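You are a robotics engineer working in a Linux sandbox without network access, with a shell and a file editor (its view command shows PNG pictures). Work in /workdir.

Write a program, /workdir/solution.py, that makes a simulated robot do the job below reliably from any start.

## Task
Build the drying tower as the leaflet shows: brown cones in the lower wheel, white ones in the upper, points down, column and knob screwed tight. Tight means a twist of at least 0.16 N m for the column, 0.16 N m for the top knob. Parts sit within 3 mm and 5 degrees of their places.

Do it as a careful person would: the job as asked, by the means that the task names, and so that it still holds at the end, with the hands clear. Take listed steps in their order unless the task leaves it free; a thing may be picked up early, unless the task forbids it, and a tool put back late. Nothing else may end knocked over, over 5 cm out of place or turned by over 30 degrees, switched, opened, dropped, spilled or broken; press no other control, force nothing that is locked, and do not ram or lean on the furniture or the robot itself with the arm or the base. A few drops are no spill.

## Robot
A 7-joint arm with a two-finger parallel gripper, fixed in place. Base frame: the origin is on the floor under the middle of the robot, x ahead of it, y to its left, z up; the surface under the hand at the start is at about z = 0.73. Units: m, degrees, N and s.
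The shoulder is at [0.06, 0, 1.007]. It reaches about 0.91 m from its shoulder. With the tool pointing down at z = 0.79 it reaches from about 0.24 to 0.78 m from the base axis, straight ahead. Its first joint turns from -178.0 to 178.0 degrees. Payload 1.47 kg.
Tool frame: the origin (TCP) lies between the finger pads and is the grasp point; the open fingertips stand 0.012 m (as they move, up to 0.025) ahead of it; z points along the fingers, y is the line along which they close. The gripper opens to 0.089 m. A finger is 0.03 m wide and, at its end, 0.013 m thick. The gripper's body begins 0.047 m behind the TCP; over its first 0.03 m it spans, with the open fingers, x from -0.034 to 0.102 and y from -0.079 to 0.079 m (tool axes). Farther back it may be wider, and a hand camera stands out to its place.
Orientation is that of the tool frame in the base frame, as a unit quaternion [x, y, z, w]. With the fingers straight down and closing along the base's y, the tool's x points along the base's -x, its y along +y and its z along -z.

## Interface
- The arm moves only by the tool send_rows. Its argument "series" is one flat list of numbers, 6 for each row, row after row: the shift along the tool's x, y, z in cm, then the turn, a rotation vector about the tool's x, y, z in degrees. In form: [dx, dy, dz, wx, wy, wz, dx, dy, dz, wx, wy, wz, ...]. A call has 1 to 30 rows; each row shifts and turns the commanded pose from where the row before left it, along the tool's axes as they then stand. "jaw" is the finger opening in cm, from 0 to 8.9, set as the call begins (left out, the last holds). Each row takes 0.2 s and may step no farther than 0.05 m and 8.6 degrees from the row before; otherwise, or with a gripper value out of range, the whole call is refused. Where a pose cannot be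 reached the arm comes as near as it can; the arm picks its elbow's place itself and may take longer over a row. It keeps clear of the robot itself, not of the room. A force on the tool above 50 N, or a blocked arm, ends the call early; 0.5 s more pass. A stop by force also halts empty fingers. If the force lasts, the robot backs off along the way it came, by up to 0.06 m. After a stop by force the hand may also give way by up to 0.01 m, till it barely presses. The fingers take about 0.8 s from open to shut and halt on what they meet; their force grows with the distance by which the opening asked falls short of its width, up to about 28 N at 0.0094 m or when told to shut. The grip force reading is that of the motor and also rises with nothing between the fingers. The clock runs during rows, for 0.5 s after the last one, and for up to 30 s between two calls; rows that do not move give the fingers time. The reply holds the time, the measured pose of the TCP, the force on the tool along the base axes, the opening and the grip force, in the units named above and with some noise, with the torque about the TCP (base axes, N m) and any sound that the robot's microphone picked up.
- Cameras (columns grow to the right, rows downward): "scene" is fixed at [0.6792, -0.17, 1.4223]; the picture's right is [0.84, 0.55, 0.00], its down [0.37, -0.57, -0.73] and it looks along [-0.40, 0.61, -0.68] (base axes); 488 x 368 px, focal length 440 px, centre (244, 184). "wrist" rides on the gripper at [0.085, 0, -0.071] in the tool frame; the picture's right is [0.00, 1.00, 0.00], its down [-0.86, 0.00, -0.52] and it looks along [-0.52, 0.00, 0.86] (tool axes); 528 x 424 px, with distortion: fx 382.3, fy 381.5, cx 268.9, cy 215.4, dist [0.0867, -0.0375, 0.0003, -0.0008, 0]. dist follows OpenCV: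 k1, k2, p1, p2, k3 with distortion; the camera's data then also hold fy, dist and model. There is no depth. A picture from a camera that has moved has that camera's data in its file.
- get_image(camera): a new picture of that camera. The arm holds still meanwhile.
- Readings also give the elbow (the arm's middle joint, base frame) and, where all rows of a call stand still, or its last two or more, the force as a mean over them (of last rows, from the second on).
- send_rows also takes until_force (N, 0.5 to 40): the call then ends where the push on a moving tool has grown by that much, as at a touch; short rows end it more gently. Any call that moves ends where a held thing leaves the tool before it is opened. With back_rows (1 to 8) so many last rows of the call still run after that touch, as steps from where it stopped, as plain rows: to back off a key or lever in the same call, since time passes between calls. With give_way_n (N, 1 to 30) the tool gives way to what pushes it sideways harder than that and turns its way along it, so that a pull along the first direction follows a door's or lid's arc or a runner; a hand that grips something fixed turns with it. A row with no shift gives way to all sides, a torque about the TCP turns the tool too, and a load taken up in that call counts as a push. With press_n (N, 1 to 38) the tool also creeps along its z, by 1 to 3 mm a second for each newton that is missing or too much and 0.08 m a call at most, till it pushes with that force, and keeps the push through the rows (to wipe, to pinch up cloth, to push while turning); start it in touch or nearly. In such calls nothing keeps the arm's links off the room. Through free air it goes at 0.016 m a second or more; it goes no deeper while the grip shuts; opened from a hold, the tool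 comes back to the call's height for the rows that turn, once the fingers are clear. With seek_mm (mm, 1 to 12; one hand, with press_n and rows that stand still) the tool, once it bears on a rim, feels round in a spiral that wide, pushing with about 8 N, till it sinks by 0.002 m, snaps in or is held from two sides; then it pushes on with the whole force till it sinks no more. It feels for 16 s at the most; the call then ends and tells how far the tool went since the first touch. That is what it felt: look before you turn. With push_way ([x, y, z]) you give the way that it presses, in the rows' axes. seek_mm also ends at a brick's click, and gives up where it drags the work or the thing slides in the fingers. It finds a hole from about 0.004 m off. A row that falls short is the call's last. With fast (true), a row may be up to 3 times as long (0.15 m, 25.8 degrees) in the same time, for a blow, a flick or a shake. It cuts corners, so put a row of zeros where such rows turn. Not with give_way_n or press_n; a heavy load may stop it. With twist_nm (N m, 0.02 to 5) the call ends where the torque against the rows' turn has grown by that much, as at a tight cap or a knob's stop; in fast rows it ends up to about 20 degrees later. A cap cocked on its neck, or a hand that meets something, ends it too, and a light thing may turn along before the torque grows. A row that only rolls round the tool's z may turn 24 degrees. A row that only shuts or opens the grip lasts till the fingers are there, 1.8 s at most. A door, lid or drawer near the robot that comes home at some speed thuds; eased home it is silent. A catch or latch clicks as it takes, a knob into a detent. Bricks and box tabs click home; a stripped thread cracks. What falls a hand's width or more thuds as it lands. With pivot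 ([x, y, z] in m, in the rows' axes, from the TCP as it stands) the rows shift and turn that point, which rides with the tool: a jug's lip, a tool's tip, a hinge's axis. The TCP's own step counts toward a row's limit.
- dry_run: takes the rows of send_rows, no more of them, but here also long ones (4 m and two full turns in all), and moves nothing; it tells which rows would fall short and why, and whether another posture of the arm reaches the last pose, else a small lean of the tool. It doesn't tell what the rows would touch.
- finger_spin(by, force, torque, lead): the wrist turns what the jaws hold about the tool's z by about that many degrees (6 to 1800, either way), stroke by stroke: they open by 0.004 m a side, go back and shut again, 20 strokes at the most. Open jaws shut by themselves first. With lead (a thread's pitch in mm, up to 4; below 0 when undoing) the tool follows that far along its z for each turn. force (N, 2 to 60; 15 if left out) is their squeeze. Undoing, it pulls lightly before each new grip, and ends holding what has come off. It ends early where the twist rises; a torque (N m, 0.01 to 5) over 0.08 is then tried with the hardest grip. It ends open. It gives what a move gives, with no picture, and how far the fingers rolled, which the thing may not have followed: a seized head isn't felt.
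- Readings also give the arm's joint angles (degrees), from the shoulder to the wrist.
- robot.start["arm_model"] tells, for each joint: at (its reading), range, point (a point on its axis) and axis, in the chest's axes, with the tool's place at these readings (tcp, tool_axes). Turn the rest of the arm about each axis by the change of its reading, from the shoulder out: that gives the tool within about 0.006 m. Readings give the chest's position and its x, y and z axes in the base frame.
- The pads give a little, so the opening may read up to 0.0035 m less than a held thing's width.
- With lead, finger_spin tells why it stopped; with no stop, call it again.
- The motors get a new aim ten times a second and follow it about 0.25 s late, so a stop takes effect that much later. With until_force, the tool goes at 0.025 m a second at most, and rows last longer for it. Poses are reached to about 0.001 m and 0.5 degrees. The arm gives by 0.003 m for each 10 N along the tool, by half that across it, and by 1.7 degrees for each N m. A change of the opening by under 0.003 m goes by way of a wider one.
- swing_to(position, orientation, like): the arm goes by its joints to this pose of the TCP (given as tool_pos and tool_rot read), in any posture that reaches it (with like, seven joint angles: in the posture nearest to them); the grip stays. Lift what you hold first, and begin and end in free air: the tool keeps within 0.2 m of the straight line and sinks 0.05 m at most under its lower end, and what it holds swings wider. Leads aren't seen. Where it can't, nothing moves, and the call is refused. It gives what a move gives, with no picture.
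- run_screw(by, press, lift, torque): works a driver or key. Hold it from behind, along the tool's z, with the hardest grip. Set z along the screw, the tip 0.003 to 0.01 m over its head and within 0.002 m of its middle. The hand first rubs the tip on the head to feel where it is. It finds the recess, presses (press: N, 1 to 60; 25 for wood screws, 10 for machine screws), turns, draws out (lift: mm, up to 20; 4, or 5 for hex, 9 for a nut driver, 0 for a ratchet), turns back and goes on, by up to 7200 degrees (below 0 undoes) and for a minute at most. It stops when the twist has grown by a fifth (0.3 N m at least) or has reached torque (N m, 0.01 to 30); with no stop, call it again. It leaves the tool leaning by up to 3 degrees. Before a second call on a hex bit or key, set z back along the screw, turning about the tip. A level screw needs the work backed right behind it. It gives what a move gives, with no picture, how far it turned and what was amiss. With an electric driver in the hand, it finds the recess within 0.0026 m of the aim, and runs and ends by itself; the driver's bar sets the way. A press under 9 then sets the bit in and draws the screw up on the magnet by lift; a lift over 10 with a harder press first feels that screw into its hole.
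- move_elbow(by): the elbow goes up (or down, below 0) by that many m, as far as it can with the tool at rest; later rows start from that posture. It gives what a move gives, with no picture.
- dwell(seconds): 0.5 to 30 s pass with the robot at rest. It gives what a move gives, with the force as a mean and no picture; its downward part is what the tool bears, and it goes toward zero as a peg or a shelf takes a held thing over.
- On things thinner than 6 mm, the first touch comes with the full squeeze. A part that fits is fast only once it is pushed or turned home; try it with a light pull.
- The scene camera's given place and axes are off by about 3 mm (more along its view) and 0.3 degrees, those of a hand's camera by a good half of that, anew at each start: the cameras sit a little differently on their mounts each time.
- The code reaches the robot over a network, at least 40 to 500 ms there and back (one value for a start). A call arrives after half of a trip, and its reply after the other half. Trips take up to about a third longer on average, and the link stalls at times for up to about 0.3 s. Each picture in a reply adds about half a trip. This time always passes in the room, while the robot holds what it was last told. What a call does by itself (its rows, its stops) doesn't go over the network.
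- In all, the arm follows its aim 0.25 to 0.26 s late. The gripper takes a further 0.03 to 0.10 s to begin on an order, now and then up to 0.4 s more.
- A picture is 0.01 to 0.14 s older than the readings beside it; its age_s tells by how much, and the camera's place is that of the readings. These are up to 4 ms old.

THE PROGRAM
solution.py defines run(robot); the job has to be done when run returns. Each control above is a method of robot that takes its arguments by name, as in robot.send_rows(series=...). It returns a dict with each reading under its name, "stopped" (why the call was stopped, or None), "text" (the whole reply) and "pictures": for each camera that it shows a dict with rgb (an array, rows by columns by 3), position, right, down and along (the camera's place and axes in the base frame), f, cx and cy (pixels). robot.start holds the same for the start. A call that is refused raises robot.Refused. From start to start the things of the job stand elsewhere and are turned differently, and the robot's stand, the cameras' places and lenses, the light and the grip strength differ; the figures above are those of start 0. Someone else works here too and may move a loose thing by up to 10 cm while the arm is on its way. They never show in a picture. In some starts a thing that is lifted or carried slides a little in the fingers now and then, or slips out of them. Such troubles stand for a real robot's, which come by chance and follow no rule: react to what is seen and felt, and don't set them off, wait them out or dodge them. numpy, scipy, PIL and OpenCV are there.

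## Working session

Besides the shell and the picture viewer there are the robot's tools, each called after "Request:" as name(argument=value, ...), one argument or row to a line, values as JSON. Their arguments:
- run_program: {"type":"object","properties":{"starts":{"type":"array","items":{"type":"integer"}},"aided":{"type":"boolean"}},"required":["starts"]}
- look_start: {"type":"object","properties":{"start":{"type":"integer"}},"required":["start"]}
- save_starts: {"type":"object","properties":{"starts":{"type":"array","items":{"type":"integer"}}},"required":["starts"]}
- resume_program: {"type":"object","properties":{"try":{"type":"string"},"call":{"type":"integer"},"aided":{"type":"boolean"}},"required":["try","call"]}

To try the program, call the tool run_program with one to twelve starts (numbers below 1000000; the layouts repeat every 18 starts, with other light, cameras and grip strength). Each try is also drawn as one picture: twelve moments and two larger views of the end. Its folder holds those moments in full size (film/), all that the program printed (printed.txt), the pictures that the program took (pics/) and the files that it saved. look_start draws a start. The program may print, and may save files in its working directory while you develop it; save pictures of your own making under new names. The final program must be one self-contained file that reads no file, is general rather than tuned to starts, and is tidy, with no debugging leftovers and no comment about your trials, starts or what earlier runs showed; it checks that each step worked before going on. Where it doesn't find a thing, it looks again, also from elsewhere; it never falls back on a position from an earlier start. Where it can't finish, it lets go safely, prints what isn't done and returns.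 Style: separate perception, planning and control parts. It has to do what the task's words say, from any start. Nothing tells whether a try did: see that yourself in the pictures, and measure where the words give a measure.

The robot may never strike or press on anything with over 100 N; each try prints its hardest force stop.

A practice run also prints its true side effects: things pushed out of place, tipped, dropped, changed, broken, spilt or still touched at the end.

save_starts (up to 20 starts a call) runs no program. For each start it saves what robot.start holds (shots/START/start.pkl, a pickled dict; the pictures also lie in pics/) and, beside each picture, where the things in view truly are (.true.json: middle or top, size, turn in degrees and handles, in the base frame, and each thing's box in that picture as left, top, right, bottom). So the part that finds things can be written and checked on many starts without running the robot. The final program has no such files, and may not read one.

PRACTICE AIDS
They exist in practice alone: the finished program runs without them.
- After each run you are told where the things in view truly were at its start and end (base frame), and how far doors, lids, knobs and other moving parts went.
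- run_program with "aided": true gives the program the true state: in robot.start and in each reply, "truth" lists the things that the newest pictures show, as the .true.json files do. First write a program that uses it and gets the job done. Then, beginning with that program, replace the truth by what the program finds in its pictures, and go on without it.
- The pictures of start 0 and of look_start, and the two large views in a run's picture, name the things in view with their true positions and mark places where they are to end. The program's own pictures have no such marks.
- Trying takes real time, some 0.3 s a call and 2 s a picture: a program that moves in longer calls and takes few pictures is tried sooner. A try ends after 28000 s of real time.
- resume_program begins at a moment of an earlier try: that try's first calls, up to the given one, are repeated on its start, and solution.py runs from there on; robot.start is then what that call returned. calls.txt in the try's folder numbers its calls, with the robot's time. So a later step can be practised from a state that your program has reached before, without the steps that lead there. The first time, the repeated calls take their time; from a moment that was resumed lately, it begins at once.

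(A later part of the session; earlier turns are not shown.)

```bash
cd /workdir && cat src/p6_job.py
```

```text
# ======================================================================================
# The job
# ======================================================================================

class Builder:
    """Mounts the parts in the leaflet's order, and checks each step before the next."""

    SURVEYS = [(0.52, (-14, 14, 42, -42)), (0.36, (-35, 0, 35)), (0.62, (0, 30, 60, -30, -60))]
    SURE = 0.3
    PATIENCE = 4
    HOVER = 0.015       # how far a part stays over its seat's entry until it is lowered by feel

    def __init__(self, robot):
        self.arm, self.scene = Arm(robot), Scene()
        self.held, self.lost_at, self.failed = None, None, []
        camera = robot.start["pictures"]["scene"]
        eye, along = np.array(camera["position"]), np.array(camera["along"])
        self.middle = azimuth(eye + along * (TABLE - eye[2]) / along[2])

    @property
    def planner(self):
        return Planner(self.scene.bodies, self.scene.surroundings, self.failed)

    @property
    def carried(self):
        return Body(self.held.shape, self.arm.tool * self.held.pose)

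    def height_over(self, seat):
        return self.carried.position[2] - seat.pose.position[2]

    @contextlib.contextmanager
    def trying(self, aim):
        """Takes note of the aim if what is done with it fails."""
        try:
            yield
        except Setback:
            self.failed.append(aim)
            raise

    def travel(self, goal, opening=None):
        """Goes up, across and down to the goal. An empty hand takes this opening on the way."""
        if not self.held:
            self.unwind()
        up, across, down = self.planner.route(self.arm.aim, goal, max(opening or 0.0, self.arm.opening), self.held)
        if up[-1].position[2] > self.arm.commanded.position[2] + 0.0005:
            self.arm.move(*up)
        self.arm.settle()
        self.arm.move(*across, **({"jaw": opening * 100} if opening else {}))
        self.arm.settle()
        if np.linalg.norm(down[-1].position - self.arm.commanded.position) > 0.0005:
            self.arm.move(*down)

    def rise(self, height):
        here = self.arm.aim
        if here.position[2] < height:
            self.arm.move(*(aim.pulled_in() for aim in here.line_to(here.raised(height - here.position[2]), 0.035)))

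    def unwind(self):
        """Brings a contorted arm back to its plain posture, high over the table."""
        if self.arm.contorted:
            with contextlib.suppress(Setback):
                self.rise(1.14)
            self.arm.swing(Aim(at_height(SHOULDER, 1.14) + 0.45 * heading(azimuth(self.arm.tool.position))))

    # ---- Finding things

    def survey(self, reach, turns, views):
        """Adds views from above, but keeps to where the table has been seen, for walls stand beyond it."""
        self.rise(1.12)
        self.arm.grip(0.089)
        for turn in turns:
            if len(views) < 2 or table_reaches(views, self.middle + turn * 1.1):
                with contextlib.suppress(Refusal):
                    self.arm.swing(Aim(at_height(SHOULDER, 1.2) + reach * heading(self.middle + turn), 0.0, 31.0))
                    views.append(self.arm.look())
        if not views:
            raise Setback("the table cannot be looked at")

    def inspect(self, place):
        """Looks at a place from four sides. Returns the views."""
        tops = [body.point(body.shape.height)[2] for body in self.scene.bodies
                if level_distance(body.position, place) < 0.15]
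        height = max([0.84, place[2] + 0.06, *tops]) + 0.05
        rolls, views = (-135.0, -45.0, 45.0, 135.0), []
        for roll in rolls[::1 if self.arm.aim.roll < 0 else -1]:
            aim = Aim(at_height(place, height), roll)
            aim = aim.shifted((0.6 * (height - place[2]) - 0.06) * heading(aim.side))
            self.travel(self.planner.in_the_clear(aim, 0.089), 0.089)
            views.append(self.arm.look())
        return views

    def calibrate(self, surveyed):
        """Measures the hand camera's mount and the foot's place, by looking at the foot from four sides."""
        views = self.inspect(self.scene.tower.position + 0.04 * UP)
        wheels = [(body, surveyed) for body in self.scene.loose if body.shape is WHEEL]
        mount = calibrate([(self.scene.tower.disc, views + surveyed), *wheels])
        for view in views + surveyed:
            view.remount(mount)
        foot, share = locate(views, self.scene.tower.disc)
        if share < 0.45 or not mount.any():
            raise Setback("the foot is not where it was")
        self.arm.mount, self.scene.tower = mount, Tower(foot.position)
        self.scene.survey(surveyed, untouched=True)

    def look_for(self, body):
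        """Looks closely for a part near where it is guessed to be, however it lies. Tells whether it was found.

        A doubtful find, or one off to the side, is looked at once more.
        """
        for _ in range(2):
            place = body.middle
            body, sure = find_fallen(self.inspect(place), self.scene.tint, body, self.scene.bodies)
            if sure < 0.3 or not self.scene.surroundings.admits(body):
                return False
            if sure > 0.5 and level_distance(body.middle, place) < 0.05:
                break
        return sure > (0.36 if body.shape is COLUMN and body.pose.lean < 4 else 0.45) and self.scene.add(body)

    def hunt(self, shape, views, tried):
        """Looks for a missing part where the views hint at it, and where it was lost."""
        centres = [at_height(SHOULDER, TABLE) + 0.52 * heading(self.middle + turn) for turn in (-35, 0, 35)]
        guesses = hints(views, self.scene, shape, centres if tried or self.lost_at is None else [self.lost_at])
        guesses[1:1] = [] if self.lost_at is None else [Body(shape, Pose(at_height(self.lost_at, TABLE)))]
        for guess in guesses:
            if all(level_distance(guess.middle, place) > 0.05 for place in tried):
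                tried.append(guess.middle)
                if self.look_for(guess):
                    return True
        return False

    def take_stock(self):
        """Finds the tower and the loose parts, from more and more places while something is missing."""
        views, tried, untouched = [], collections.defaultdict(list), not self.arm.mount.any()
        for reach, turns in self.SURVEYS:
            self.survey(reach, turns, views)
            found = self.scene.survey(views, untouched)
            for shape in [] if untouched else self.scene.missing:
                if self.hunt(shape, views, tried[shape]):
                    self.scene.surroundings = Surroundings(self.scene.surroundings.table, self.scene.bodies)
            if found and not self.scene.missing:
                break
        if not self.scene.tower:
            raise Setback("the tower's foot was not found")
        if untouched:
            self.calibrate(views)

    # ---- Handling a part

    def confirm(self, body, extent):
        """Looks at a loose part and corrects its pose. Returns its place.

        Seen at a flat angle, it is only corrected across the line of sight.
        """
        view = self.arm.look()
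        seen, share = locate([view], body, besides(self.scene.bodies, body), extent)
        if share < self.SURE:
            raise Setback(f"the {body.shape.name} is not where it was")
        ray = unit(body.middle - view.eye)
        unsure = at_height(ray, 0.0) * (ray @ (seen.position - body.position)) * (ray[2] > -0.68)
        body.pose = seen.pose.shifted(-unsure)
        return body.position

    def close_on(self, body, grasp):
        """Goes down to the body, with the grasp following it as the looks correct its pose, and grips it."""
        aim, offset = grasp.aim, grasp.aim.position - body.middle
        steady, expected = self.scene.stands_ready(body), body.position
        first = self.confirm(body, 0.8)
        aim = aim.shifted(body.middle + offset - aim.position)
        self.arm.move(aim.backed(0.07))
        if self.arm.feel(aim.position - self.arm.commanded.position, 4):
            if np.linalg.norm(aim.position - self.arm.tool.position) > 0.004:
                raise Setback(f"the fingers met something on their way to the {body.shape.name}")
            self.arm.move(self.arm.aim.raised(0.0015))
        place = self.confirm(body, 0.4)
        if steady:
            place = np.median([expected, first, place], axis=0)
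        elif np.linalg.norm(place - first) < 0.003:
            place = (first + place) / 2
        if np.linalg.norm(place - first) > 0.003:
            self.arm.feel(place - first, 4)
        body.pose = replace(body.pose, position=place)
        pose = self.arm.tool.inverse() * body.pose
        self.arm.grip(max(grasp.width - HANDLES[body.shape].squeeze, 0.0))
        if not max(grasp.width - 0.0045, self.arm.jaw + 0.001) < self.arm.opening < grasp.width + 0.0032:
            raise Setback(f"the fingers did not close on the {body.shape.name}")
        self.held, self.arm.width = Body(body.shape, Pose(pose.position * [1, 0, 1], pose.rotation)), self.arm.opening

    def take(self, body, grasp):
        """Grips a body. If that fails, the hand backs out and the body counts as missing."""
        handle = HANDLES[body.shape]
        with self.trying(grasp.aim):
            self.travel(grasp.aim.backed(handle.standoff).pulled_in(), handle.wide)
            start = self.arm.aim
            try:
                self.close_on(body, grasp)
            except Setback:
                self.arm.grip(handle.wide)
                self.arm.move(start)
                raise
            finally:
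                self.lost_at = body.middle
                self.scene.remove(body)

    def pick(self, body, grasp):
        """Takes a body and lifts it free."""
        self.take(body, grasp)
        if body.pose.lean < 4 and level_distance(body.position, self.scene.tower.position) > 0.07:
            self.arm.move(self.arm.aim.shifted(grasp.way_out))
        elif self.arm.feel(grasp.way_out, 7, gentle=0.0):
            self.arm.move(grasp.aim)
            self.release()
            self.failed.append(grasp.aim)
            raise Setback(f"the {body.shape.name} is caught")

    def check_hold(self):
        """Looks how the part sits in the fingers now. Returns the view."""
        view = self.arm.look()
        self.held = held_pose(view, self.held, self.scene.bodies)
        return view

    def lower(self, seat, side, lean, force):
        """Lowers the held part onto the seat until it bears. Returns by how much it stands too high."""
        self.arm.move(placing(self.held, seat.pose, side, lean).raised(seat.entry + self.HOVER))
        self.arm.feel(-(seat.entry + self.HOVER + 0.007) * UP, force, gentle=0.012)
        return self.height_over(seat)

    def release(self):
        self.lost_at = self.carried.middle
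        handle, self.held = HANDLES[self.held.shape], None
        self.arm.grip(handle.wide)
        self.arm.move(self.arm.aim.backed(0.045).pulled_in())

    def set_down(self, seats):
        """Puts the held part down on one of the seats, as a loose part."""
        _, aim, seat = self.planner.best_placing(self.held, seats, self.arm.aim.roll)
        if aim is None:
            raise Setback(f"there is no place to put the {self.held.shape.name} down")
        lean = seat.pose.lean * np.sign(seat.pose.axis @ heading(aim.side))
        with self.trying(aim):
            for _ in range(3):
                self.travel(aim.raised(seat.entry + self.HOVER))
                self.check_hold()
                if self.lower(seat, aim.side, lean, 2.5) < 0.008:
                    break
                self.arm.move(aim.raised(seat.entry + self.HOVER))
            else:
                raise Setback(f"the {self.held.shape.name} cannot be put down")
        body = Body(self.held.shape, Pose(seat.pose.position, self.carried.pose.rotation))
        self.release()
        if seat.pose.lean < 4:
            self.scene.add(settled(body))
        elif not self.look_for(body):
            raise Setback(f"the {body.shape.name} has rolled away")

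    def lay_down(self):
        """Lowers the held part onto bare table, however low it may hang in the fingers, and lets go."""
        self.unwind()
        hanging = self.carried.pose.shifted(-0.6 * self.held.shape.height * UP)
        self.held = Body(self.held.shape, self.arm.tool.inverse() * hanging)
        spots = self.planner.free_spots(0.08, self.arm.tool.position) or [self.arm.tool.position]
        self.travel(Aim(at_height(spots[0], TABLE + 0.17), float(np.clip(self.arm.aim.roll, -90, 90))))
        self.arm.feel(-0.15 * UP, 2.5, gentle=0.0)
        self.release()
        self.lost_at = spots[0]

    def free_hand(self):
        """Puts down what the hand holds: on a stand if the hold is firm and allows that, or else as it comes."""
        if self.arm.width:
            with contextlib.suppress(Setback):
                self.set_down(self.planner.stands(self.held.shape, self.scene.slots, self.lost_at))
        if self.held:
            self.lost_at = self.arm.tool.position
            if self.arm.holds_something():
                self.lay_down()
            self.held = None

    def push(self, push):
        """Slides a part that cannot be gripped into the open, and finds it there."""
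        start = push.aim.backed(Push.STANDOFF).pulled_in()
        self.travel(start, Push.OPENING)
        self.arm.move(push.aim.backed(0.06))
        self.scene.remove(push.body)
        self.lost_at = push.body.middle
        if self.arm.feel(0.06 * push.aim.pose.axis, 4) or self.arm.feel(push.shift, 5, gentle=0.0):
            self.failed.append(push.aim)
        moved = at_height(self.arm.tool.position - push.aim.position, 0.0)
        self.arm.move(self.arm.aim.shifted(-0.1 * moved), push.aim.backed(0.03), start)
        if not self.look_for(Body(push.body.shape, push.body.pose.shifted(0.85 * moved))):
            raise Setback(f"the {push.body.shape.name} has rolled away")

    def scoop_up(self, body, scoop):
        """Gets a finger under the rim of an overturned wheel, tips the wheel up and grips it there."""
        with self.trying(scoop.aim):
            self.travel(scoop.aim.backed(Scoop.STANDOFF), Scoop.OPENING)
            start, self.lost_at = self.arm.aim, body.middle
            self.scene.remove(body)
            way_in = Scoop.STANDOFF * scoop.aim.pose.axis
            if self.arm.feel(way_in, 4, gentle=0.024) or self.arm.feel(0.006 * scoop.forward, 5):
                self.arm.move(start)
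                raise Setback("the fingers met something on their way under the wheel")
            self.arm.feel(scoop.lift - 0.006 * scoop.forward, 7, gentle=0.0)
            self.arm.grip(0.0)
            if abs(self.arm.opening - DISC) > 0.005:
                self.ease_down(scoop)
                raise Setback("the fingers did not close on the wheel's rim")
            self.held = scoop.held

    def ease_down(self, scoop):
        """Opens the fingers, lowers a wheel's rim on the lower one and draws that out."""
        self.held, self.lost_at = None, scoop.place
        self.arm.grip(Scoop.OPENING)
        self.arm.feel(scoop.aim.position - self.arm.commanded.position, 5, gentle=0.0)
        self.arm.move(self.arm.aim.backed(0.02), self.arm.aim.backed(Scoop.STANDOFF))

    def flip(self, flip):
        """Turns an overturned wheel back onto its underside, and finds it there."""
        self.scoop_up(flip.body, flip.up)
        with self.trying(flip.down.aim):
            self.travel(flip.down.aim.shifted(flip.down.lift).raised(0.03))
            self.arm.feel(-0.04 * UP, 2.5)
            self.ease_down(flip.down)
        if not self.look_for(Body(WHEEL, Pose(flip.down.place))):
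            raise Setback("the wheel has rolled away")

    def fetch(self, step):
        """Takes a part for this step in a grasp that can mount it, after moving parts about if need be."""
        for _ in range(10):
            move = Strategy(self.scene, self.planner, self.arm.aim.roll).next_move()
            if move is None:
                break
            if isinstance(move, Push):
                self.push(move)
            elif isinstance(move, Flip):
                self.flip(move)
            elif move.seats:
                self.pick(move.body, move.grasp)
                self.set_down(move.seats)
            else:
                (self.take if is_engaged(move.body, self.scene.tower) else self.pick)(move.body, move.grasp)
                return
        known = [body for body in self.scene.loose if body.shape is step.shape]
        for body in known:
            if not self.scene.stands_ready(body):
                self.lost_at = body.middle
                self.scene.remove(body)
        raise Setback(f"the {step.shape.name} " + ("cannot be gripped where it is" if known else "was not found"))

    # ---- Mounting a part

    def check_tower(self, views):
        """Corrects the tower's place and the turn of its top wheel, if the views show them well.

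        Tells whether it may still be there: it is, or a held wheel hides it.
        """
        tower, share = follow_tower(views, self.scene.tower, self.scene.loose + ([self.carried] if self.held else []))
        if share > 0.45:
            hidden = self.held and self.held.shape is WHEEL
            self.scene.tower = replace(tower, yaws=self.scene.tower.yaws) if hidden else tower
        return not 0 < share < self.SURE

    def confirm_tower(self):
        """Looks at the held part and the tower under it. A tower that has gone is sought from higher up."""
        if not self.check_tower([self.check_hold()]):
            self.rise(1.1)
            table = TableMap([self.arm.look()], self.scene.tint)
            self.scene.tower = find_tower(table, self.scene.tower) or self.scene.tower
            raise Setback("the tower is not where it was")

    def insert_cone(self, step, seat, side):
        """Lowers the held cone into its hole, and taps round for it after a miss. Tells whether it went in."""
        for offset in [np.zeros(3), *circle(0.0022, 0.0, 3)]:
            high = self.lower(replace(seat, pose=seat.pose.shifted(offset)), side, 0.0, 2.5)
            if abs(high - step.entry) > 0.004:
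                return -0.005 < high < step.rest
            self.arm.move(self.arm.aim.raised(0.005))
        return False

    def put_on_stud(self, step, seat, side):
        """Lowers the held part onto its stud, and feels round for it after a miss. Tells whether it went on.

        A wheel that catches on its way down is first pushed on, for the search would drag the tower along.
        """
        self.lower(seat, side, 0.0, 4)
        for _ in range(2):
            if step.rest < self.height_over(seat) < step.entry - 0.005:
                self.arm.feel(-(self.height_over(seat) + 0.005) * UP, 5)
            if step.rest < self.height_over(seat) < step.entry + 0.006 and self.arm.seek(0.005) and step.torque:
                return True
        return -0.005 < self.height_over(seat) < step.rest + 0.0006

    def screw(self, step):
        """Turns the held part down its thread until it is tight, and lets go."""
        self.lost_at, self.held = self.carried.middle, None
        for _ in range(5):
            tight, gone = self.arm.spin(1800, step.torque)
            self.arm.grip(HANDLES[step.shape].wide)
            self.arm.move(Aim(at_height(self.scene.tower.position, self.arm.tool.position[2])))
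            self.arm.settle()
            if tight or gone:
                break
        self.arm.move(self.arm.aim.raised(0.07))
        if not tight:
            raise Setback(f"the {step.shape.name} did not come tight")

    def bring(self, step):
        """Brings the held part to the tower and into its hole or onto its stud. Returns the hole."""
        seats = tower_seats(self.scene.tower, self.scene.loose)
        _, aim, seat = self.planner.best_placing(self.held, seats.values(), self.arm.aim.roll)
        if aim is None:
            raise Setback(f"the {step.shape.name} cannot reach its place")
        hole = next(hole for hole in seats if seats[hole] is seat)
        with self.trying(aim):
            for _ in range(3):
                self.travel(aim.raised(step.entry + self.HOVER))
                self.confirm_tower()
                seat = tower_seat(self.scene.tower, hole)
                aim = min(placings(self.held, seat), key=lambda other: abs(wrap(other.side - aim.side)))
                if (self.insert_cone if step.shape in CONES else self.put_on_stud)(step, seat, aim.side):
                    return hole
                self.arm.move(self.arm.aim.raised(step.entry + self.HOVER - self.height_over(seat)))
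            raise Setback(f"the {step.shape.name} does not go into its place")

    def mount(self, step):
        """Fits the held part to the tower, and checks that it sits there."""
        hole = None if is_engaged(self.carried, self.scene.tower) else self.bring(step)
        before = tower = self.scene.tower
        if step.shape is WHEEL:
            tower = tower.turned(tower.done > 0, self.carried.pose.yaw)
        if step.torque:
            self.screw(step)
        else:
            self.release()
        self.scene.tower = replace(tower, holes=(*tower.holes, hole))
        if not self.sits([self.arm.look()]) and not self.sits(self.inspect(self.scene.tower.bodies[-1].middle)):
            self.scene.tower = before
            raise Setback(f"the {step.shape.name} does not sit in its place")

    def sits(self, views):
        """Whether the views show the part mounted last in its place."""
        self.check_tower(views)
        return in_place(views, self.scene.tower.bodies[-1], self.scene.bodies)

    def final_check(self):
        """Looks at the finished tower from four sides."""
        views = self.inspect(self.scene.tower.disc.middle)
        self.check_tower(views)
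        for body in self.scene.tower.cones:
            if not in_place(views, body, self.scene.bodies):
                self.lost_at = body.middle
                self.scene.remove(body)
                raise Setback(f"a {body.shape.name} is out of its place")

    # ---- The whole job

    def recover(self):
        """Frees the hand and finds everything anew."""
        self.free_hand()
        self.unwind()
        self.take_stock()

    def build(self):
        """Works through the leaflet. Returns the last setback if the job had to be given up."""
        setbacks, setback, unsure = collections.Counter(), None, True
        while max(setbacks.values(), default=0) < self.PATIENCE:
            try:
                if unsure:
                    self.recover()
                unsure = False
                if self.scene.tower.done == len(STEPS):
                    return self.final_check()
                step = STEPS[self.scene.tower.done]
                self.fetch(step)
                self.mount(step)
            except Setback as error:
                setback, unsure = error, True
                setbacks[self.scene.tower and self.scene.tower.done, str(error)] += 1
        return setback

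    def withdraw(self):
        """Lets go of what is still held, as low as possible, and takes the hand clear."""
        with contextlib.suppress(Setback):
            self.free_hand()
        with contextlib.suppress(Setback):
            if self.held:
                self.arm.feel((TABLE - self.arm.tool.position[2]) * UP, 3)
                self.release()
        with contextlib.suppress(Setback):
            self.rise(1.05)


def run(robot):
    builder = Builder(robot)
    setback = builder.build()
    builder.withdraw()
    if setback:
        left = STEPS[builder.scene.tower.done if builder.scene.tower else 0:]
        print(f"Not finished, because {setback}. Not mounted: {', '.join(s.shape.name for s in left) or 'nothing'}.")
    else:
        print("The drying tower is built.")
```

```bash
cd /workdir && cat src/p4_plan.py
```

```text
# ======================================================================================
# Planning
# ======================================================================================

SHOULDER_HEIGHT, UPPER_ARM, FOREARM, ARM_LENGTH, ARM_RADIUS = 1.007, 0.2977, 0.3512, 0.637, 0.07


class Posture:
    """The arm with its elbow up and its tool at a pose. Places are counted from the shoulder."""

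    ORIGIN = at_height(SHOULDER, SHOULDER_HEIGHT)

    def __init__(self, tool):
        self.across, _, self.along = tool.rotation.as_matrix().T
        self.flange = tool.position - 0.247 * self.along - self.ORIGIN
        self.wrist = self.flange
        self.forearm = unit(heading(bearing(self.flange)) - 0.7 * UP)
        for _ in range(6):
            self.offset = unit(self.forearm - (self.forearm @ self.along) * self.along)
            before, self.wrist = self.wrist, self.flange - 0.076 * self.offset
            span, out = np.linalg.norm(self.wrist), heading(bearing(self.wrist))
            cosine = (span ** 2 + FOREARM ** 2 - UPPER_ARM ** 2) / (2 * span * FOREARM)
            slope = np.arcsin(self.wrist[2] / span) - np.arccos(min(cosine, 1.0))
            self.elbow = self.wrist - FOREARM * (np.cos(slope) * out + np.sin(slope) * UP)
            self.dip = 0.2225 - slope
            self.forearm = np.cos(self.dip) * out - np.sin(self.dip) * UP
            self.settled = np.linalg.norm(self.wrist - before) < 0.001
            if self.settled:
                break

    def joints(self):
        turn = bearing(self.wrist)
        lean = np.degrees(np.arctan2(self.elbow @ heading(turn), self.elbow[2])) - 10.16
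        inward = -np.sin(self.dip) * heading(turn) - np.cos(self.dip) * UP
        wrist = np.degrees([np.arctan2(self.along @ heading(turn + 90), self.along @ inward),
                            np.arccos(np.clip(self.along @ self.forearm, -1, 1)),
                            np.arctan2(np.cross(self.offset, self.across) @ self.along, self.offset @ self.across)])
        return [float(angle) for angle in (turn, lean, 0.0, 90 - lean + np.degrees(self.dip), *wrist)]

    @property
    def plain(self):
        """Whether the elbow is not folded up, the forearm not turned over and the wrist well bent."""
        fold = 165 if self.along[2] < -0.99 else 152     # with a leaning tool the true fold is less certain
        return self.settled and self.joints[3] < fold and abs(self.joints[4]) < 105 and self.joints[5] > 15

    @property
    def spine(self):
        """Points along the middle of the forearm and the wrist, in the base frame."""
        return self.ORIGIN + np.vstack([np.linspace(self.elbow, self.wrist, 11)[3:],
                                        np.linspace(self.wrist, self.flange, 4)[1:]])


@dataclass(frozen=True)
class Aim:
    """A tool pose by its angles.

    The roll is the bearing of the camera's side, counted from straight outward.
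    The pitch swings the fingers from straight down toward that side, the bank to the left of it.
    Without a bank, they close along a level line.
    """

    DOWN = Rotation.from_euler("x", 180, degrees=True)

    position: np.ndarray
    roll: float = 0.0
    pitch: float = 0.0
    bank: float = 0.0

    @staticmethod
    def of(pose):
        side, bank, nod = map(float, (pose.rotation * Aim.DOWN).as_euler("ZXY", degrees=True))
        return Aim(pose.position, wrap(side - azimuth(pose.position)), -nod, bank * (abs(bank) > 5))

    @staticmethod
    def facing(side, pitch, point, place, bank=0.0):
        """The aim with the camera toward this bearing that puts a point of the tool frame on a place."""
        position = place - Aim(place, side - azimuth(place), pitch, bank).pose.rotation.apply(point)
        return Aim(position, wrap(side - azimuth(position)), pitch, bank)

    @property
    def side(self):
        return azimuth(self.position) + self.roll

    def pose(self):
        turn = Rotation.from_euler("ZXY", [self.side, self.bank, -self.pitch], degrees=True)
        return Pose(self.position, turn * self.DOWN)

    @property
    def angles(self):
        return np.array([self.roll, self.pitch, self.bank])

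    def shifted(self, offset):
        """The same orientation in the room at another place."""
        position = self.position + offset
        return replace(self, position=position, roll=self.roll + wrap(azimuth(self.position) - azimuth(position)))

    def backed(self, distance):
        return self.shifted(-distance * self.pose.axis)

    def raised(self, height):
        return self.shifted(height * UP)

    def posture(self):
        return Posture(self.pose)

    @property
    def reachable(self):
        wrist = self.posture.wrist
        return (np.linalg.norm(wrist) <= ARM_LENGTH and np.hypot(*wrist[:2]) > 0.16 and reach_of(self.position) > 0.2
                and self.posture.plain and max(abs(self.roll), abs(self.posture.joints[6])) <= 160)

    def pulled_in(self):
        """The aim, pitched less and moved level toward the shoulder as far as the wrist and the arm's length demand."""
        aim = self
        while abs(aim.pitch) > 4 and not aim.posture.plain:
            aim = replace(aim, pitch=aim.pitch - 4 * np.sign(aim.pitch))
        for _ in range(4):
            excess = np.linalg.norm(aim.posture.wrist) - ARM_LENGTH
            if excess > 0:
                aim = aim.shifted(-1.1 * excess * heading(bearing(aim.posture.wrist)))
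        return aim

    def toward(self, other, share):
        return Aim(self.position + share * (other.position - self.position),
                   *map(float, self.angles + share * (other.angles - self.angles)))

    def line_to(self, other, step, turn=7.5):
        """Aims on the straight way to the other, no farther apart than the step and the turn."""
        length = np.linalg.norm(other.position - self.position)
        nearest = min(reach_of(self.position), reach_of(other.position))
        swept = np.abs(other.angles - self.angles) + [np.degrees(length / nearest), 0.0, 0.0]
        count = max(int(np.ceil(max(length / step, np.linalg.norm(swept) / turn))), 1)
        return [self.toward(other, (k + 1) / count) for k in range(count)]


@dataclass(frozen=True)
class Handle:
    """How a part is held, and from how far it is looked at before."""

    heights: tuple      # places on its axis where it may be gripped, the best first
    depth: float        # how far the fingertips reach past that place when it stands
    wide: float         # opening on the way in and out
    squeeze: float      # by how much the opening that is asked for falls short of its width
    standoff: float


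CONE_HANDLE = Handle((0.073, 0.06, 0.047, 0.032, 0.018), 0.008, 0.023, 0.0035, 0.09)
HANDLES = {WHEEL: Handle((0.034,), 0.007, 0.05, 0.032, 0.12),
           COLUMN: Handle((0.055, 0.04, 0.025), 0.008, 0.045, 0.024, 0.12),
           KNOB: Handle((0.013, 0.015, 0.008), 0.006, 0.048, 0.029, 0.12),
           BROWN: CONE_HANDLE,
           WHITE: CONE_HANDLE}


@dataclass(frozen=True)
class Seat:
    """A place for a part. The part meets it this much higher and slides down from there."""

    pose: Pose
    entry: float = 0.0
    keyed: bool = False     # whether a wheel's holes have to point as the pose says


@dataclass(frozen=True)
class Grasp:
    """Where the fingers take a part, how wide it is there, and the shift that frees it."""

    aim: Aim
    width: float
    way_out: np.ndarray


@dataclass(frozen=True)
class Push:
    """Where the nearly shut fingertips come down behind a part, and how they shift from there."""

    OPENING, LENGTH, STANDOFF = 0.006, 0.07, 0.09

    body: Body
    aim: Aim
    shift: np.ndarray


@dataclass(frozen=True)
class Scoop:
    """A banked hand with its lower fingertip under the rim of a wheel that stands on its hub at this place."""

    BANK, OPENING, STANDOFF, BITE = 45.0, 0.06, 0.08, 0.011

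    place: np.ndarray
    side: float
    bank: float

    @property
    def forward(self):
        return heading(self.side + np.copysign(90, self.bank))

    def aim(self):
        rim = at_height(self.place - (WHEEL.radius + 0.003) * self.forward, TABLE + WHEEL.height - DISC)
        pad = [0.0, np.copysign(self.OPENING / 2, self.bank), fingertip(self.OPENING) - self.BITE]
        return Aim.facing(self.side, 0.0, pad, rim, self.bank)

    @property
    def lift(self):
        """The shift that tips the wheel up until it lies along the finger."""
        return 0.034 * self.forward + 0.057 * UP

    @property
    def held(self):
        """The wheel in the tool frame once its rim is gripped."""
        hub = np.array([0.0, np.sign(self.bank), 0.0])
        disc = (fingertip(DISC) - self.BITE + WHEEL.radius) * UP
        return Body.along(WHEEL, disc + (WHEEL.height - DISC) / 2 * hub, hub)


@dataclass(frozen=True)
class Flip:
    """An overturned wheel is scooped up, turned like a page, and let down by a scoop that banks the other way."""

    body: Body
    up: Scoop
    down: Scoop


def sides(pose, step=15):
    """Bearings of the camera's side that keep the pose's axis between the fingers, with its lean that way."""
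    if not 4 < pose.lean < 176:
        return [(azimuth(pose.position) + roll, 180.0 * (pose.lean > 90)) for roll in range(-150, 151, step)]
    return [(bearing(pose.axis), pose.lean), (bearing(pose.axis) + 180, -pose.lean)]


def pad_point(pitch, depth, width):
    """The middle of the level line across the finger pad that lies this far over the pad's lowest corner."""
    sine, cosine = max(abs(np.sin(np.radians(pitch))), 1e-6), np.cos(np.radians(pitch))
    across = (np.clip((depth - 0.02 * cosine) / sine, 0, 0.03) + min(depth / sine, 0.03)) / 2
    return [np.sign(pitch) * (across - 0.015), 0.0, fingertip(width) - (depth - across * sine) / cosine]


def holds(body):
    """The ways to take a body: the cost of the pitch and of the place on the body, the aim and the width."""
    handle = HANDLES[body.shape]
    upright = body.pose.lean < 4
    for rank, height in enumerate(handle.heights[:1] if upright else handle.heights):
        width = 2 * float(np.interp(height + 0.004 * (body.shape in CONES), *body.shape.profile.T))
        depth = handle.depth if abs(body.pose.axis[2]) > 0.8 else width / 2 - 0.0018
        for side, lean in sides(body.pose):
            in_line = [] if upright or abs(lean) > 40 else [-lean]
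            for pitch in [*in_line, *range(-40, 81, 10)]:
                points = [] if body.shape is WHEEL and abs(pitch + lean) > 35 else [pad_point(pitch, depth, width)]
                if body.shape is KNOB and not upright and abs(pitch) > 25:
                    points += [[x, 0.0, fingertip(width) - 0.003] for x in (0.0, -0.002 * np.sign(pitch))]
                for point in points:
                    yield abs(pitch) / 15 + rank / 2, Aim.facing(side, pitch, point, body.point(height)), width


def placing(held, pose, side, lean=0.0):
    """The aim, with the camera toward this side, that brings a held body to a pose's place and lean."""
    slant = np.degrees(np.arctan2(held.pose.axis[0], -held.pose.axis[2]))
    return Aim.facing(side, wrap(slant - lean), held.position, pose.position)


def placings(held, seat):
    """The ways to bring a held body to a seat."""
    if not seat.keyed:
        return [placing(held, seat.pose, side, lean) for side, lean in sides(seat.pose, 10)]
    first = seat.pose.yaw - (placing(held, seat.pose, 0.0).pose * held.pose).yaw
    return [placing(held, seat.pose, first + k * HOLE_STEP) for k in range(5)]


@functools.lru_cache(maxsize=32)
def hand_skin(*openings):
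    """Points on the faces of the hand's boxes, at each of these openings."""
    points = []
    for box in {box for opening in openings for box in hand_boxes(opening)}:
        grid = np.stack(np.meshgrid(*(np.linspace(a, b, int(abs(b - a) / 0.012) + 2) for a, b in box)), axis=-1)
        points.append(grid[np.isclose(grid[..., None], box).any(axis=(-1, -2))])
    return np.vstack(points)


class Planner:
    """Chooses grasps, placings and ways that keep the hand clear of what is on the table.

    Aims like those that have failed before cost more, so that a new try goes another way.
    """

    MARGIN = 0.015
    UNDERSIDE = ARM_RADIUS * np.vstack([-UP, circle(0.5, -0.87, 6), circle(0.87, -0.5, 10)])

    def __init__(self, bodies, surroundings, failed=()):
        self.bodies, self.surroundings, self.table, self.failed = bodies, surroundings, surroundings.table, failed
        self.solid = np.vstack([np.empty((0, 3)), *(body.pose.apply(body.shape.skin) for body in bodies)])
        self.skyline = self.relief(self.solid, 0.004)

    def canopy(self):
        """The relief that ways through the air keep above."""
        return np.maximum(self.relief(self.solid, self.MARGIN), self.relief(self.surroundings.tall, 0.01)) + self.MARGIN

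    def without(self, *bodies):
        return Planner([body for body in self.bodies if body not in bodies], self.surroundings, self.failed)

    def relief(self, points, margin):
        """A map of the highest point within the margin around each cell of the table."""
        heights = np.full(self.table.cells.shape[:2], TABLE, np.float32)
        np.maximum.at(heights, self.table.index(points), points[:, 2])
        return cv2.dilate(heights, disc_kernel(margin / self.table.CELL + 0.5))

    def sunk(self, relief, aim, opening, held=None):
        """How far the forearm, the hand or what is between its fingers lies under a relief; below zero if over it."""
        opening = round(opening, 3)
        hand = ([hand_skin(opening), held.pose.apply(held.shape.skin)] if held
                else [hand_skin(opening, 0.55 * opening, 0.1 * opening)])
        arm = aim.posture.spine[:, None] + self.UNDERSIDE
        points = np.vstack([aim.pose.apply(np.vstack(hand)), *arm])
        return float((relief[self.table.index(points)] - points[:, 2]).max())

    @staticmethod
    def gaps(points, aim, opening):
        """Distance of the points from each piece of the hand and from the forearm."""
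        boxes, spine = np.array(hand_boxes(opening))[..., None], aim.posture.spine
        local = aim.pose.rotation.as_matrix().T @ (points - aim.position).T
        near = (local[2] < 0.06) & (np.abs(local[0]) < 0.17) & (np.abs(local[1]) < 0.15)
        local = np.ascontiguousarray(local[:, near])
        beyond = np.abs(local - boxes.mean(axis=2)) - np.ptp(boxes, axis=2) / 2
        high = points[points[:, 2] > spine[:, 2].min() - ARM_RADIUS - 0.03]
        return np.append(beyond.max(axis=1).min(axis=1, initial=1.0), cdist(high, spine).min(initial=1.0) - ARM_RADIUS)

    def crowding(self, aim, opening):
        """A cost that grows as the hand nears things; infinite where it would touch a known one."""
        over_table = min(aim.pose.apply(hand_skin(round(opening, 3)))[:, 2].min(),
< truncated lines 337-387 >
...est

    def grasps(self, body, roll, wanted):
        """The wanted grasps of a body that the hand can get into and out of, with their costs; the plainest first."""
        handle, rest = HANDLES[body.shape], self.without(body)
        options = [(cost + self.twist(aim, roll), aim, width) for cost, aim, width in holds(body)]
        for cost, aim, width in sorted(options, key=lambda option: option[0]):
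            held = Body(body.shape, aim.pose.inverse() * body.pose)
            if aim.reachable and wanted(cost, held):
                cost += self.risk(aim) + self.crowding(aim, handle.wide)
                if wanted(cost, held):
                    cost += self.passage(aim, -handle.standoff * aim.pose.axis, handle.wide) / 2
                if wanted(cost, held):
                    extra, shift = rest.way_out(aim, width, held)
                    if wanted(cost + extra, held):
                        yield cost + extra, Grasp(aim, width, shift), held

    def best_grasp(self, body, seats, roll, straight=False):
        """The cheapest grasp from which the body can go to one of the seats, or None.

        A straight grasp has the body's axis along the tool's, as screwing needs it.
        """
        rest, best, onward = self.without(body), (np.inf, None), {}

        def kind(held):
            return tuple(np.round(np.append(held.position * 1500, held.pose.axis * 30)))

        def wanted(cost, held):
            return cost + onward.get(kind(held), 0.0) < best[0] and not (straight and held.pose.lean < 177)

        for cost, grasp, held in self.grasps(body, roll, wanted):
            if kind(held) not in onward:
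                onward[kind(held)] = rest.best_placing(held, seats, grasp.aim.roll)[0]
            if wanted(cost, held):
                best = (cost + onward[kind(held)], grasp)
        return best[1]

    def pushes(self, body):
        """The level pushes that a body on the table is free to follow, each with the room that it then has."""
        solid, skin = self.without(body).solid, body.pose.apply(body.shape.skin) - at_height(body.middle, TABLE)
        for way in circle(1.0, 0.0, 24) if skin[:, 2].min() < 0.004 else []:
            gaps = [body.distance(solid - length * way).min() for length in np.linspace(0.01, Push.LENGTH, 7)]
            if min(gaps) > -0.001 and self.surroundings.room_at(body.middle + Push.LENGTH * way) > 0.05:
                rear = (skin[np.abs(skin @ np.cross(UP, way)) < 0.017] @ way).min()
                place = at_height(body.middle + (rear - 0.018) * way, TABLE + 0.006)
                for side, pitch in itertools.product(range(0, 360, 20), range(-45, 76, 15)):
                    aim = Aim.facing(side, pitch, pad_point(pitch, 0.004, Push.OPENING), place)
                    yield gaps[-1], Push(body, aim, Push.LENGTH * way)

    def best_push(self, body, roll):
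        """The cheapest push that takes a body more into the open, or None."""
        rest, best = self.without(body), (np.inf, None)
        for room, push in self.pushes(body):
            aim = push.aim
            cost = self.twist(aim, roll) + abs(aim.pitch) / 30 - 100 * min(room, 0.06)
            if cost < best[0] and aim.reachable:
                cost += self.risk(aim) + rest.crowding(aim, Push.OPENING)
                if cost < best[0] and self.crowding(aim, Push.OPENING) < np.inf:
                    cost += (self.passage(aim, -Push.STANDOFF * aim.pose.axis, Push.OPENING)
                             + rest.passage(aim, push.shift, Push.OPENING)) / 2
                    best = min(best, (cost, push), key=lambda option: option[0])
        return best[1]

    def best_scoop(self, places, bank, roll):
        """The cheapest scoop with this bank at any of the places, with its cost. The wheel slides a little ahead."""
        best = (np.inf, None)
        for scoop in (Scoop(place, side, bank) for place in places for side in range(0, 360, 20)):
            aim, ahead = scoop.aim, scoop.place + 0.02 * scoop.forward
            cost = self.twist(aim, roll) + self.risk(aim) + max(35 - aim.posture.joints[5], 0) / 8
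            room = min(cdist(self.solid[:, :2], [ahead[:2]]).min(), self.surroundings.room_at(ahead) + 0.01)
            if cost < best[0] and room > WHEEL.radius and aim.reachable and aim.shifted(1.5 * scoop.lift).reachable:
                cost += self.crowding(aim, Scoop.OPENING) + sum(
                    self.passage(aim, shift, Scoop.OPENING) for shift in (scoop.lift, -Scoop.STANDOFF * aim.pose.axis))
                best = min(best, (cost, scoop), key=lambda option: option[0])
        return best

    def best_flip(self, body, roll):
        """The cheapest flip of a wheel that stands on its hub, or None."""
        rest, best = self.without(body), (np.inf, None)
        on_hub = body.shape is WHEEL and body.pose.lean > 172 and body.position[2] < TABLE + WHEEL.height + 0.004
        for bank in (Scoop.BANK, -Scoop.BANK) if on_hub else ():
            cost, up = rest.best_scoop([at_height(body.position, TABLE)], bank, roll)
            extra, down = rest.best_scoop(rest.free_spots(0.09, body.middle), -bank, up.aim.roll if up else roll)
            best = min(best, (cost + extra, Flip(body, up, down)), key=lambda option: option[0])
        return best[1]

    def route(self, start, goal, opening, held=None):
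        """A clear way as three legs: up, across and down. A part is carried low, and over bare table."""
        relief = self.canopy if held else self.canopy + self.MARGIN
        vias = [[]]
        if level_distance(start.position, goal.position) > 0.05:
            vias += [[start.position + length * heading(angle)]
                     for length in (0.07, 0.14) for angle in range(0, 360, 30)]
        ways = [self.contour(start, goal, via, relief, opening, held)
                for via in vias if all(reach_of(place) > 0.28 for place in via)]
        clutter = cv2.blur((self.skyline > TABLE) + 3.0 * (self.surroundings.room == 0), (41, 41))

        def cost(way):
            places = np.array([(aim.pose * held.pose if held else aim).position for aim in (start, *way, goal)])
            exposure = 15 * (places[:, 2] - TABLE) + 8 * clutter[self.table.index(places)] * bool(held)
            return np.linalg.norm(np.diff(places, axis=0), axis=1) @ (1 + (exposure[1:] + exposure[:-1]) / 2)

        way = min(ways, key=cost)
        return [[aim.pulled_in() for aim in start.line_to(start.raised(way[0].position[2] - start.position[2]), 0.035)],
                way[:0:-2][::-1],
                [aim.pulled_in() for aim in goal.raised(way[-1].position[2] - goal.position[2]).line_to(goal, 0.035)]]

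    def contour(self, start, goal, vias, relief, opening, held):
        """Aims from over the start to over the goal that stay above the relief, with one rise and one fall."""
        corners = np.array([at_height(place, 0.0) for place in (start.position, *vias, goal.position)])
        marks = np.append(0, np.cumsum(np.linalg.norm(np.diff(corners, axis=0), axis=1) + 1e-6))
        turn = np.linalg.norm(goal.angles - start.angles)
        along = np.linspace(0, marks[-1], int(max(marks[-1] / 0.013, turn / 3.5)) + 2)
        places = np.column_stack([np.interp(along, marks, x) for x in corners.T])
        level = [replace(start.toward(goal, mark / marks[-1]), position=place) for mark, place in zip(along, places)]
        heights = np.full(len(level), min(start.position[2], goal.position[2]))
        heights[[0, -1]] = start.position[2], goal.position[2]
        for _ in range(2):
            way = [aim.raised(height).pulled_in() for aim, height in zip(level, heights)]
            heights += np.maximum([self.sunk(relief, aim, opening, held) for aim in way], 0)
            heights = np.minimum(np.maximum.accumulate(heights), np.maximum.accumulate(heights[::-1])[::-1])
            heights = (heights - 1.3 * np.abs(along - along[:, None])).max(axis=1)
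        return [aim.raised(height).pulled_in() for aim, height in zip(level, heights)]

    def in_the_clear(self, aim, opening):
        """An aim near this one that the arm reaches with room around the hand; rather aside than higher up."""
        shifts = np.vstack([np.zeros(3), *(circle(length, 0.0, 8) for length in (0.04, 0.08, 0.13))])
        options = [aim.shifted(shift).pulled_in() for shift in shifts]
        for _ in range(2):
            options = [option.raised(max(self.sunk(self.canopy, option, opening), 0)).pulled_in() for option in options]
        return min(options, key=lambda option: np.linalg.norm((option.position - aim.position) * [1, 1, 1.5])
                   + (not option.reachable))

    def free_spots(self, radius, near, count=6):
        """Bare places well within reach that have this much room around them, the nearest first."""
        spots = np.array([at_height(SHOULDER, TABLE) + reach * heading(azimuth(near) + turn)
                          for reach in np.arange(0.34, 0.65, 0.03) for turn in range(-90, 91, 4)])
        room = self.surroundings.room_at(spots)
        for body in self.bodies:
            room = np.minimum(room, body.distance(spots + 0.008 * UP))
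        merit = np.minimum(room - radius, 0.06) * 6 - np.linalg.norm(spots - near, axis=1)
        chosen = []
        for k in np.argsort(-merit):
            if room[k] > radius and all(level_distance(spots[k], spot) > 0.05 for spot in chosen):
                chosen.append(spots[k])
        return chosen[:count]

    def stands(self, shape, slots, near):
        """Seats off the tower where a part can stand: free slots for a cone, bare table for the others."""
        if shape in CONES:
            return [Seat(slot, BLOCK.height - BLOCK_SLOTS[0][2]) for slot in slots
                    if Body(shape, slot.shifted(0.03 * UP)).distance(self.solid).min() > 0.002]
        return [Seat(Pose(spot)) for spot in self.free_spots(shape.radius + 0.035, near)]

    def beds(self, shape, near):
        """Seats where a part lies across the arm's reach, from where it can be stood up."""
        spots = self.free_spots(0.07, at_height(SHOULDER, TABLE) + 0.48 * heading(azimuth(near)))
        return [Seat(Body.along(shape, spot + (shape.radius + 0.0015) * UP, heading(azimuth(spot) + turn)).pose)
                for spot in spots if shape is not WHEEL for turn in (-100, -60, 60, 100)]


def tower_seat(tower, hole):
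    """The seat of the tower's next part. A wheel's holes lie over those below, or one points outward."""
    step = STEPS[tower.done]
    if step.shape is WHEEL:
        tower = tower.turned(tower.done > 0, tower.yaws[0] if tower.done else azimuth(tower.position))
    return Seat(tower.place(tower.done, hole), step.entry, keyed=step.shape is WHEEL)


def tower_seats(tower, loose):
    """The seats for the tower's next part that no loose body covers, by their holes."""
    points = np.vstack([np.zeros(3), *(body.pose.apply(body.shape.skin) for body in loose)])
    seats = {hole: tower_seat(tower, hole) for hole in tower.open_holes()}
    return {hole: seat for hole, seat in seats.items()
            if Body(STEPS[tower.done].shape, seat.pose).distance(points).min() > 0}


def is_engaged(body, tower):
    """Whether a part that is to be screwed on next already sits on its stud."""
    step, offset = STEPS[tower.done], body.position - tower.place(tower.done).position
    centred = body.pose.lean < 4 and np.hypot(*offset[:2]) < 0.003
    return bool(step.torque) and centred and offset[2] < step.entry - 0.0015


@dataclass(frozen=True)
class Move:
    """A part to take, its grasp, and the seats off the tower where it may go; none if it is to be mounted."""

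    body: Body
    grasp: Grasp
    seats: tuple = ()


class Strategy:
    """Decides which part to move next for the leaflet's current step, and where to."""

    def __init__(self, scene, planner, roll):
        self.scene, self.planner, self.roll, self.step = scene, planner, roll, STEPS[scene.tower.done]

    def next_move(self):
        """A move, or else a flip or a push, or None.

        Fallen parts go first, while there is most room around them; of the others the farthest.
        """
        parts = sorted((body for body in self.scene.loose if body.shape is self.step.shape),
                       key=lambda body: -reach_of(body.position))
        groups = [[body for body in parts if self.scene.stands_ready(body) == ready] for ready in (False, True)]
        moves = (way(self.planner, body) for group in groups
                 for way in (self.to_tower, self.aside, self.room_for) for body in group)
        others = (way(body, self.roll)
                  for way in (self.planner.best_flip, self.planner.best_push) for body in groups[0])
        return next((move for move in itertools.chain(moves, others) if move), None)

    def to_tower(self, planner, body):
        seats = tower_seats(self.scene.tower, besides(self.scene.loose, body)).values()
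        grasp = planner.best_grasp(body, seats, self.roll, straight=bool(self.step.torque))
        return grasp and Move(body, grasp)

    def aside(self, planner, body, wanted=None):
        """A move to a better place off the tower, out of the way of a wanted move."""
        for seats in (planner.stands(body.shape, self.scene.slots, body.middle), planner.beds(body.shape, body.middle)):
            seats = tuple(seat for seat in seats if not (wanted and self.hinders(Body(body.shape, seat.pose), wanted)))
            grasp = planner.best_grasp(body, seats, self.roll) if seats else None
            if grasp:
                return Move(body, grasp, seats)
        return None

    def hinders(self, other, move):
        alone, handle, aim = Planner([other], self.scene.surroundings), HANDLES[move.body.shape], move.grasp.aim
        held = Body(move.body.shape, aim.pose.inverse() * move.body.pose)
        return np.isinf(alone.crowding(aim, handle.wide)
                        + alone.passage(aim, -handle.standoff * aim.pose.axis, handle.wide)
                        + alone.passage(aim, move.grasp.way_out, move.grasp.width, held))

    def room_for(self, planner, body):
        """A move of a neighbour that keeps the hand from a body."""
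        movable = [other for other in self.scene.loose if other.shape is not BLOCK and other is not body]
        movable += self.scene.tower.cones if self.step.shape in CONES else []
        movable.sort(key=lambda other: body.distance(other.pose.apply(other.shape.skin)).min())
        for count in (1, 2, 4, 10):
            freed = planner.without(*movable[:count])
            wanted = self.to_tower(freed, body) or self.aside(freed, body)
            for other in movable[:count] if wanted else []:
                if self.hinders(other, wanted):
                    due = other.shape is self.step.shape and other in self.scene.loose
                    move = (due and self.to_tower(planner, other)) or self.aside(planner, other, wanted)
                    if move:
                        return move
        return None
```

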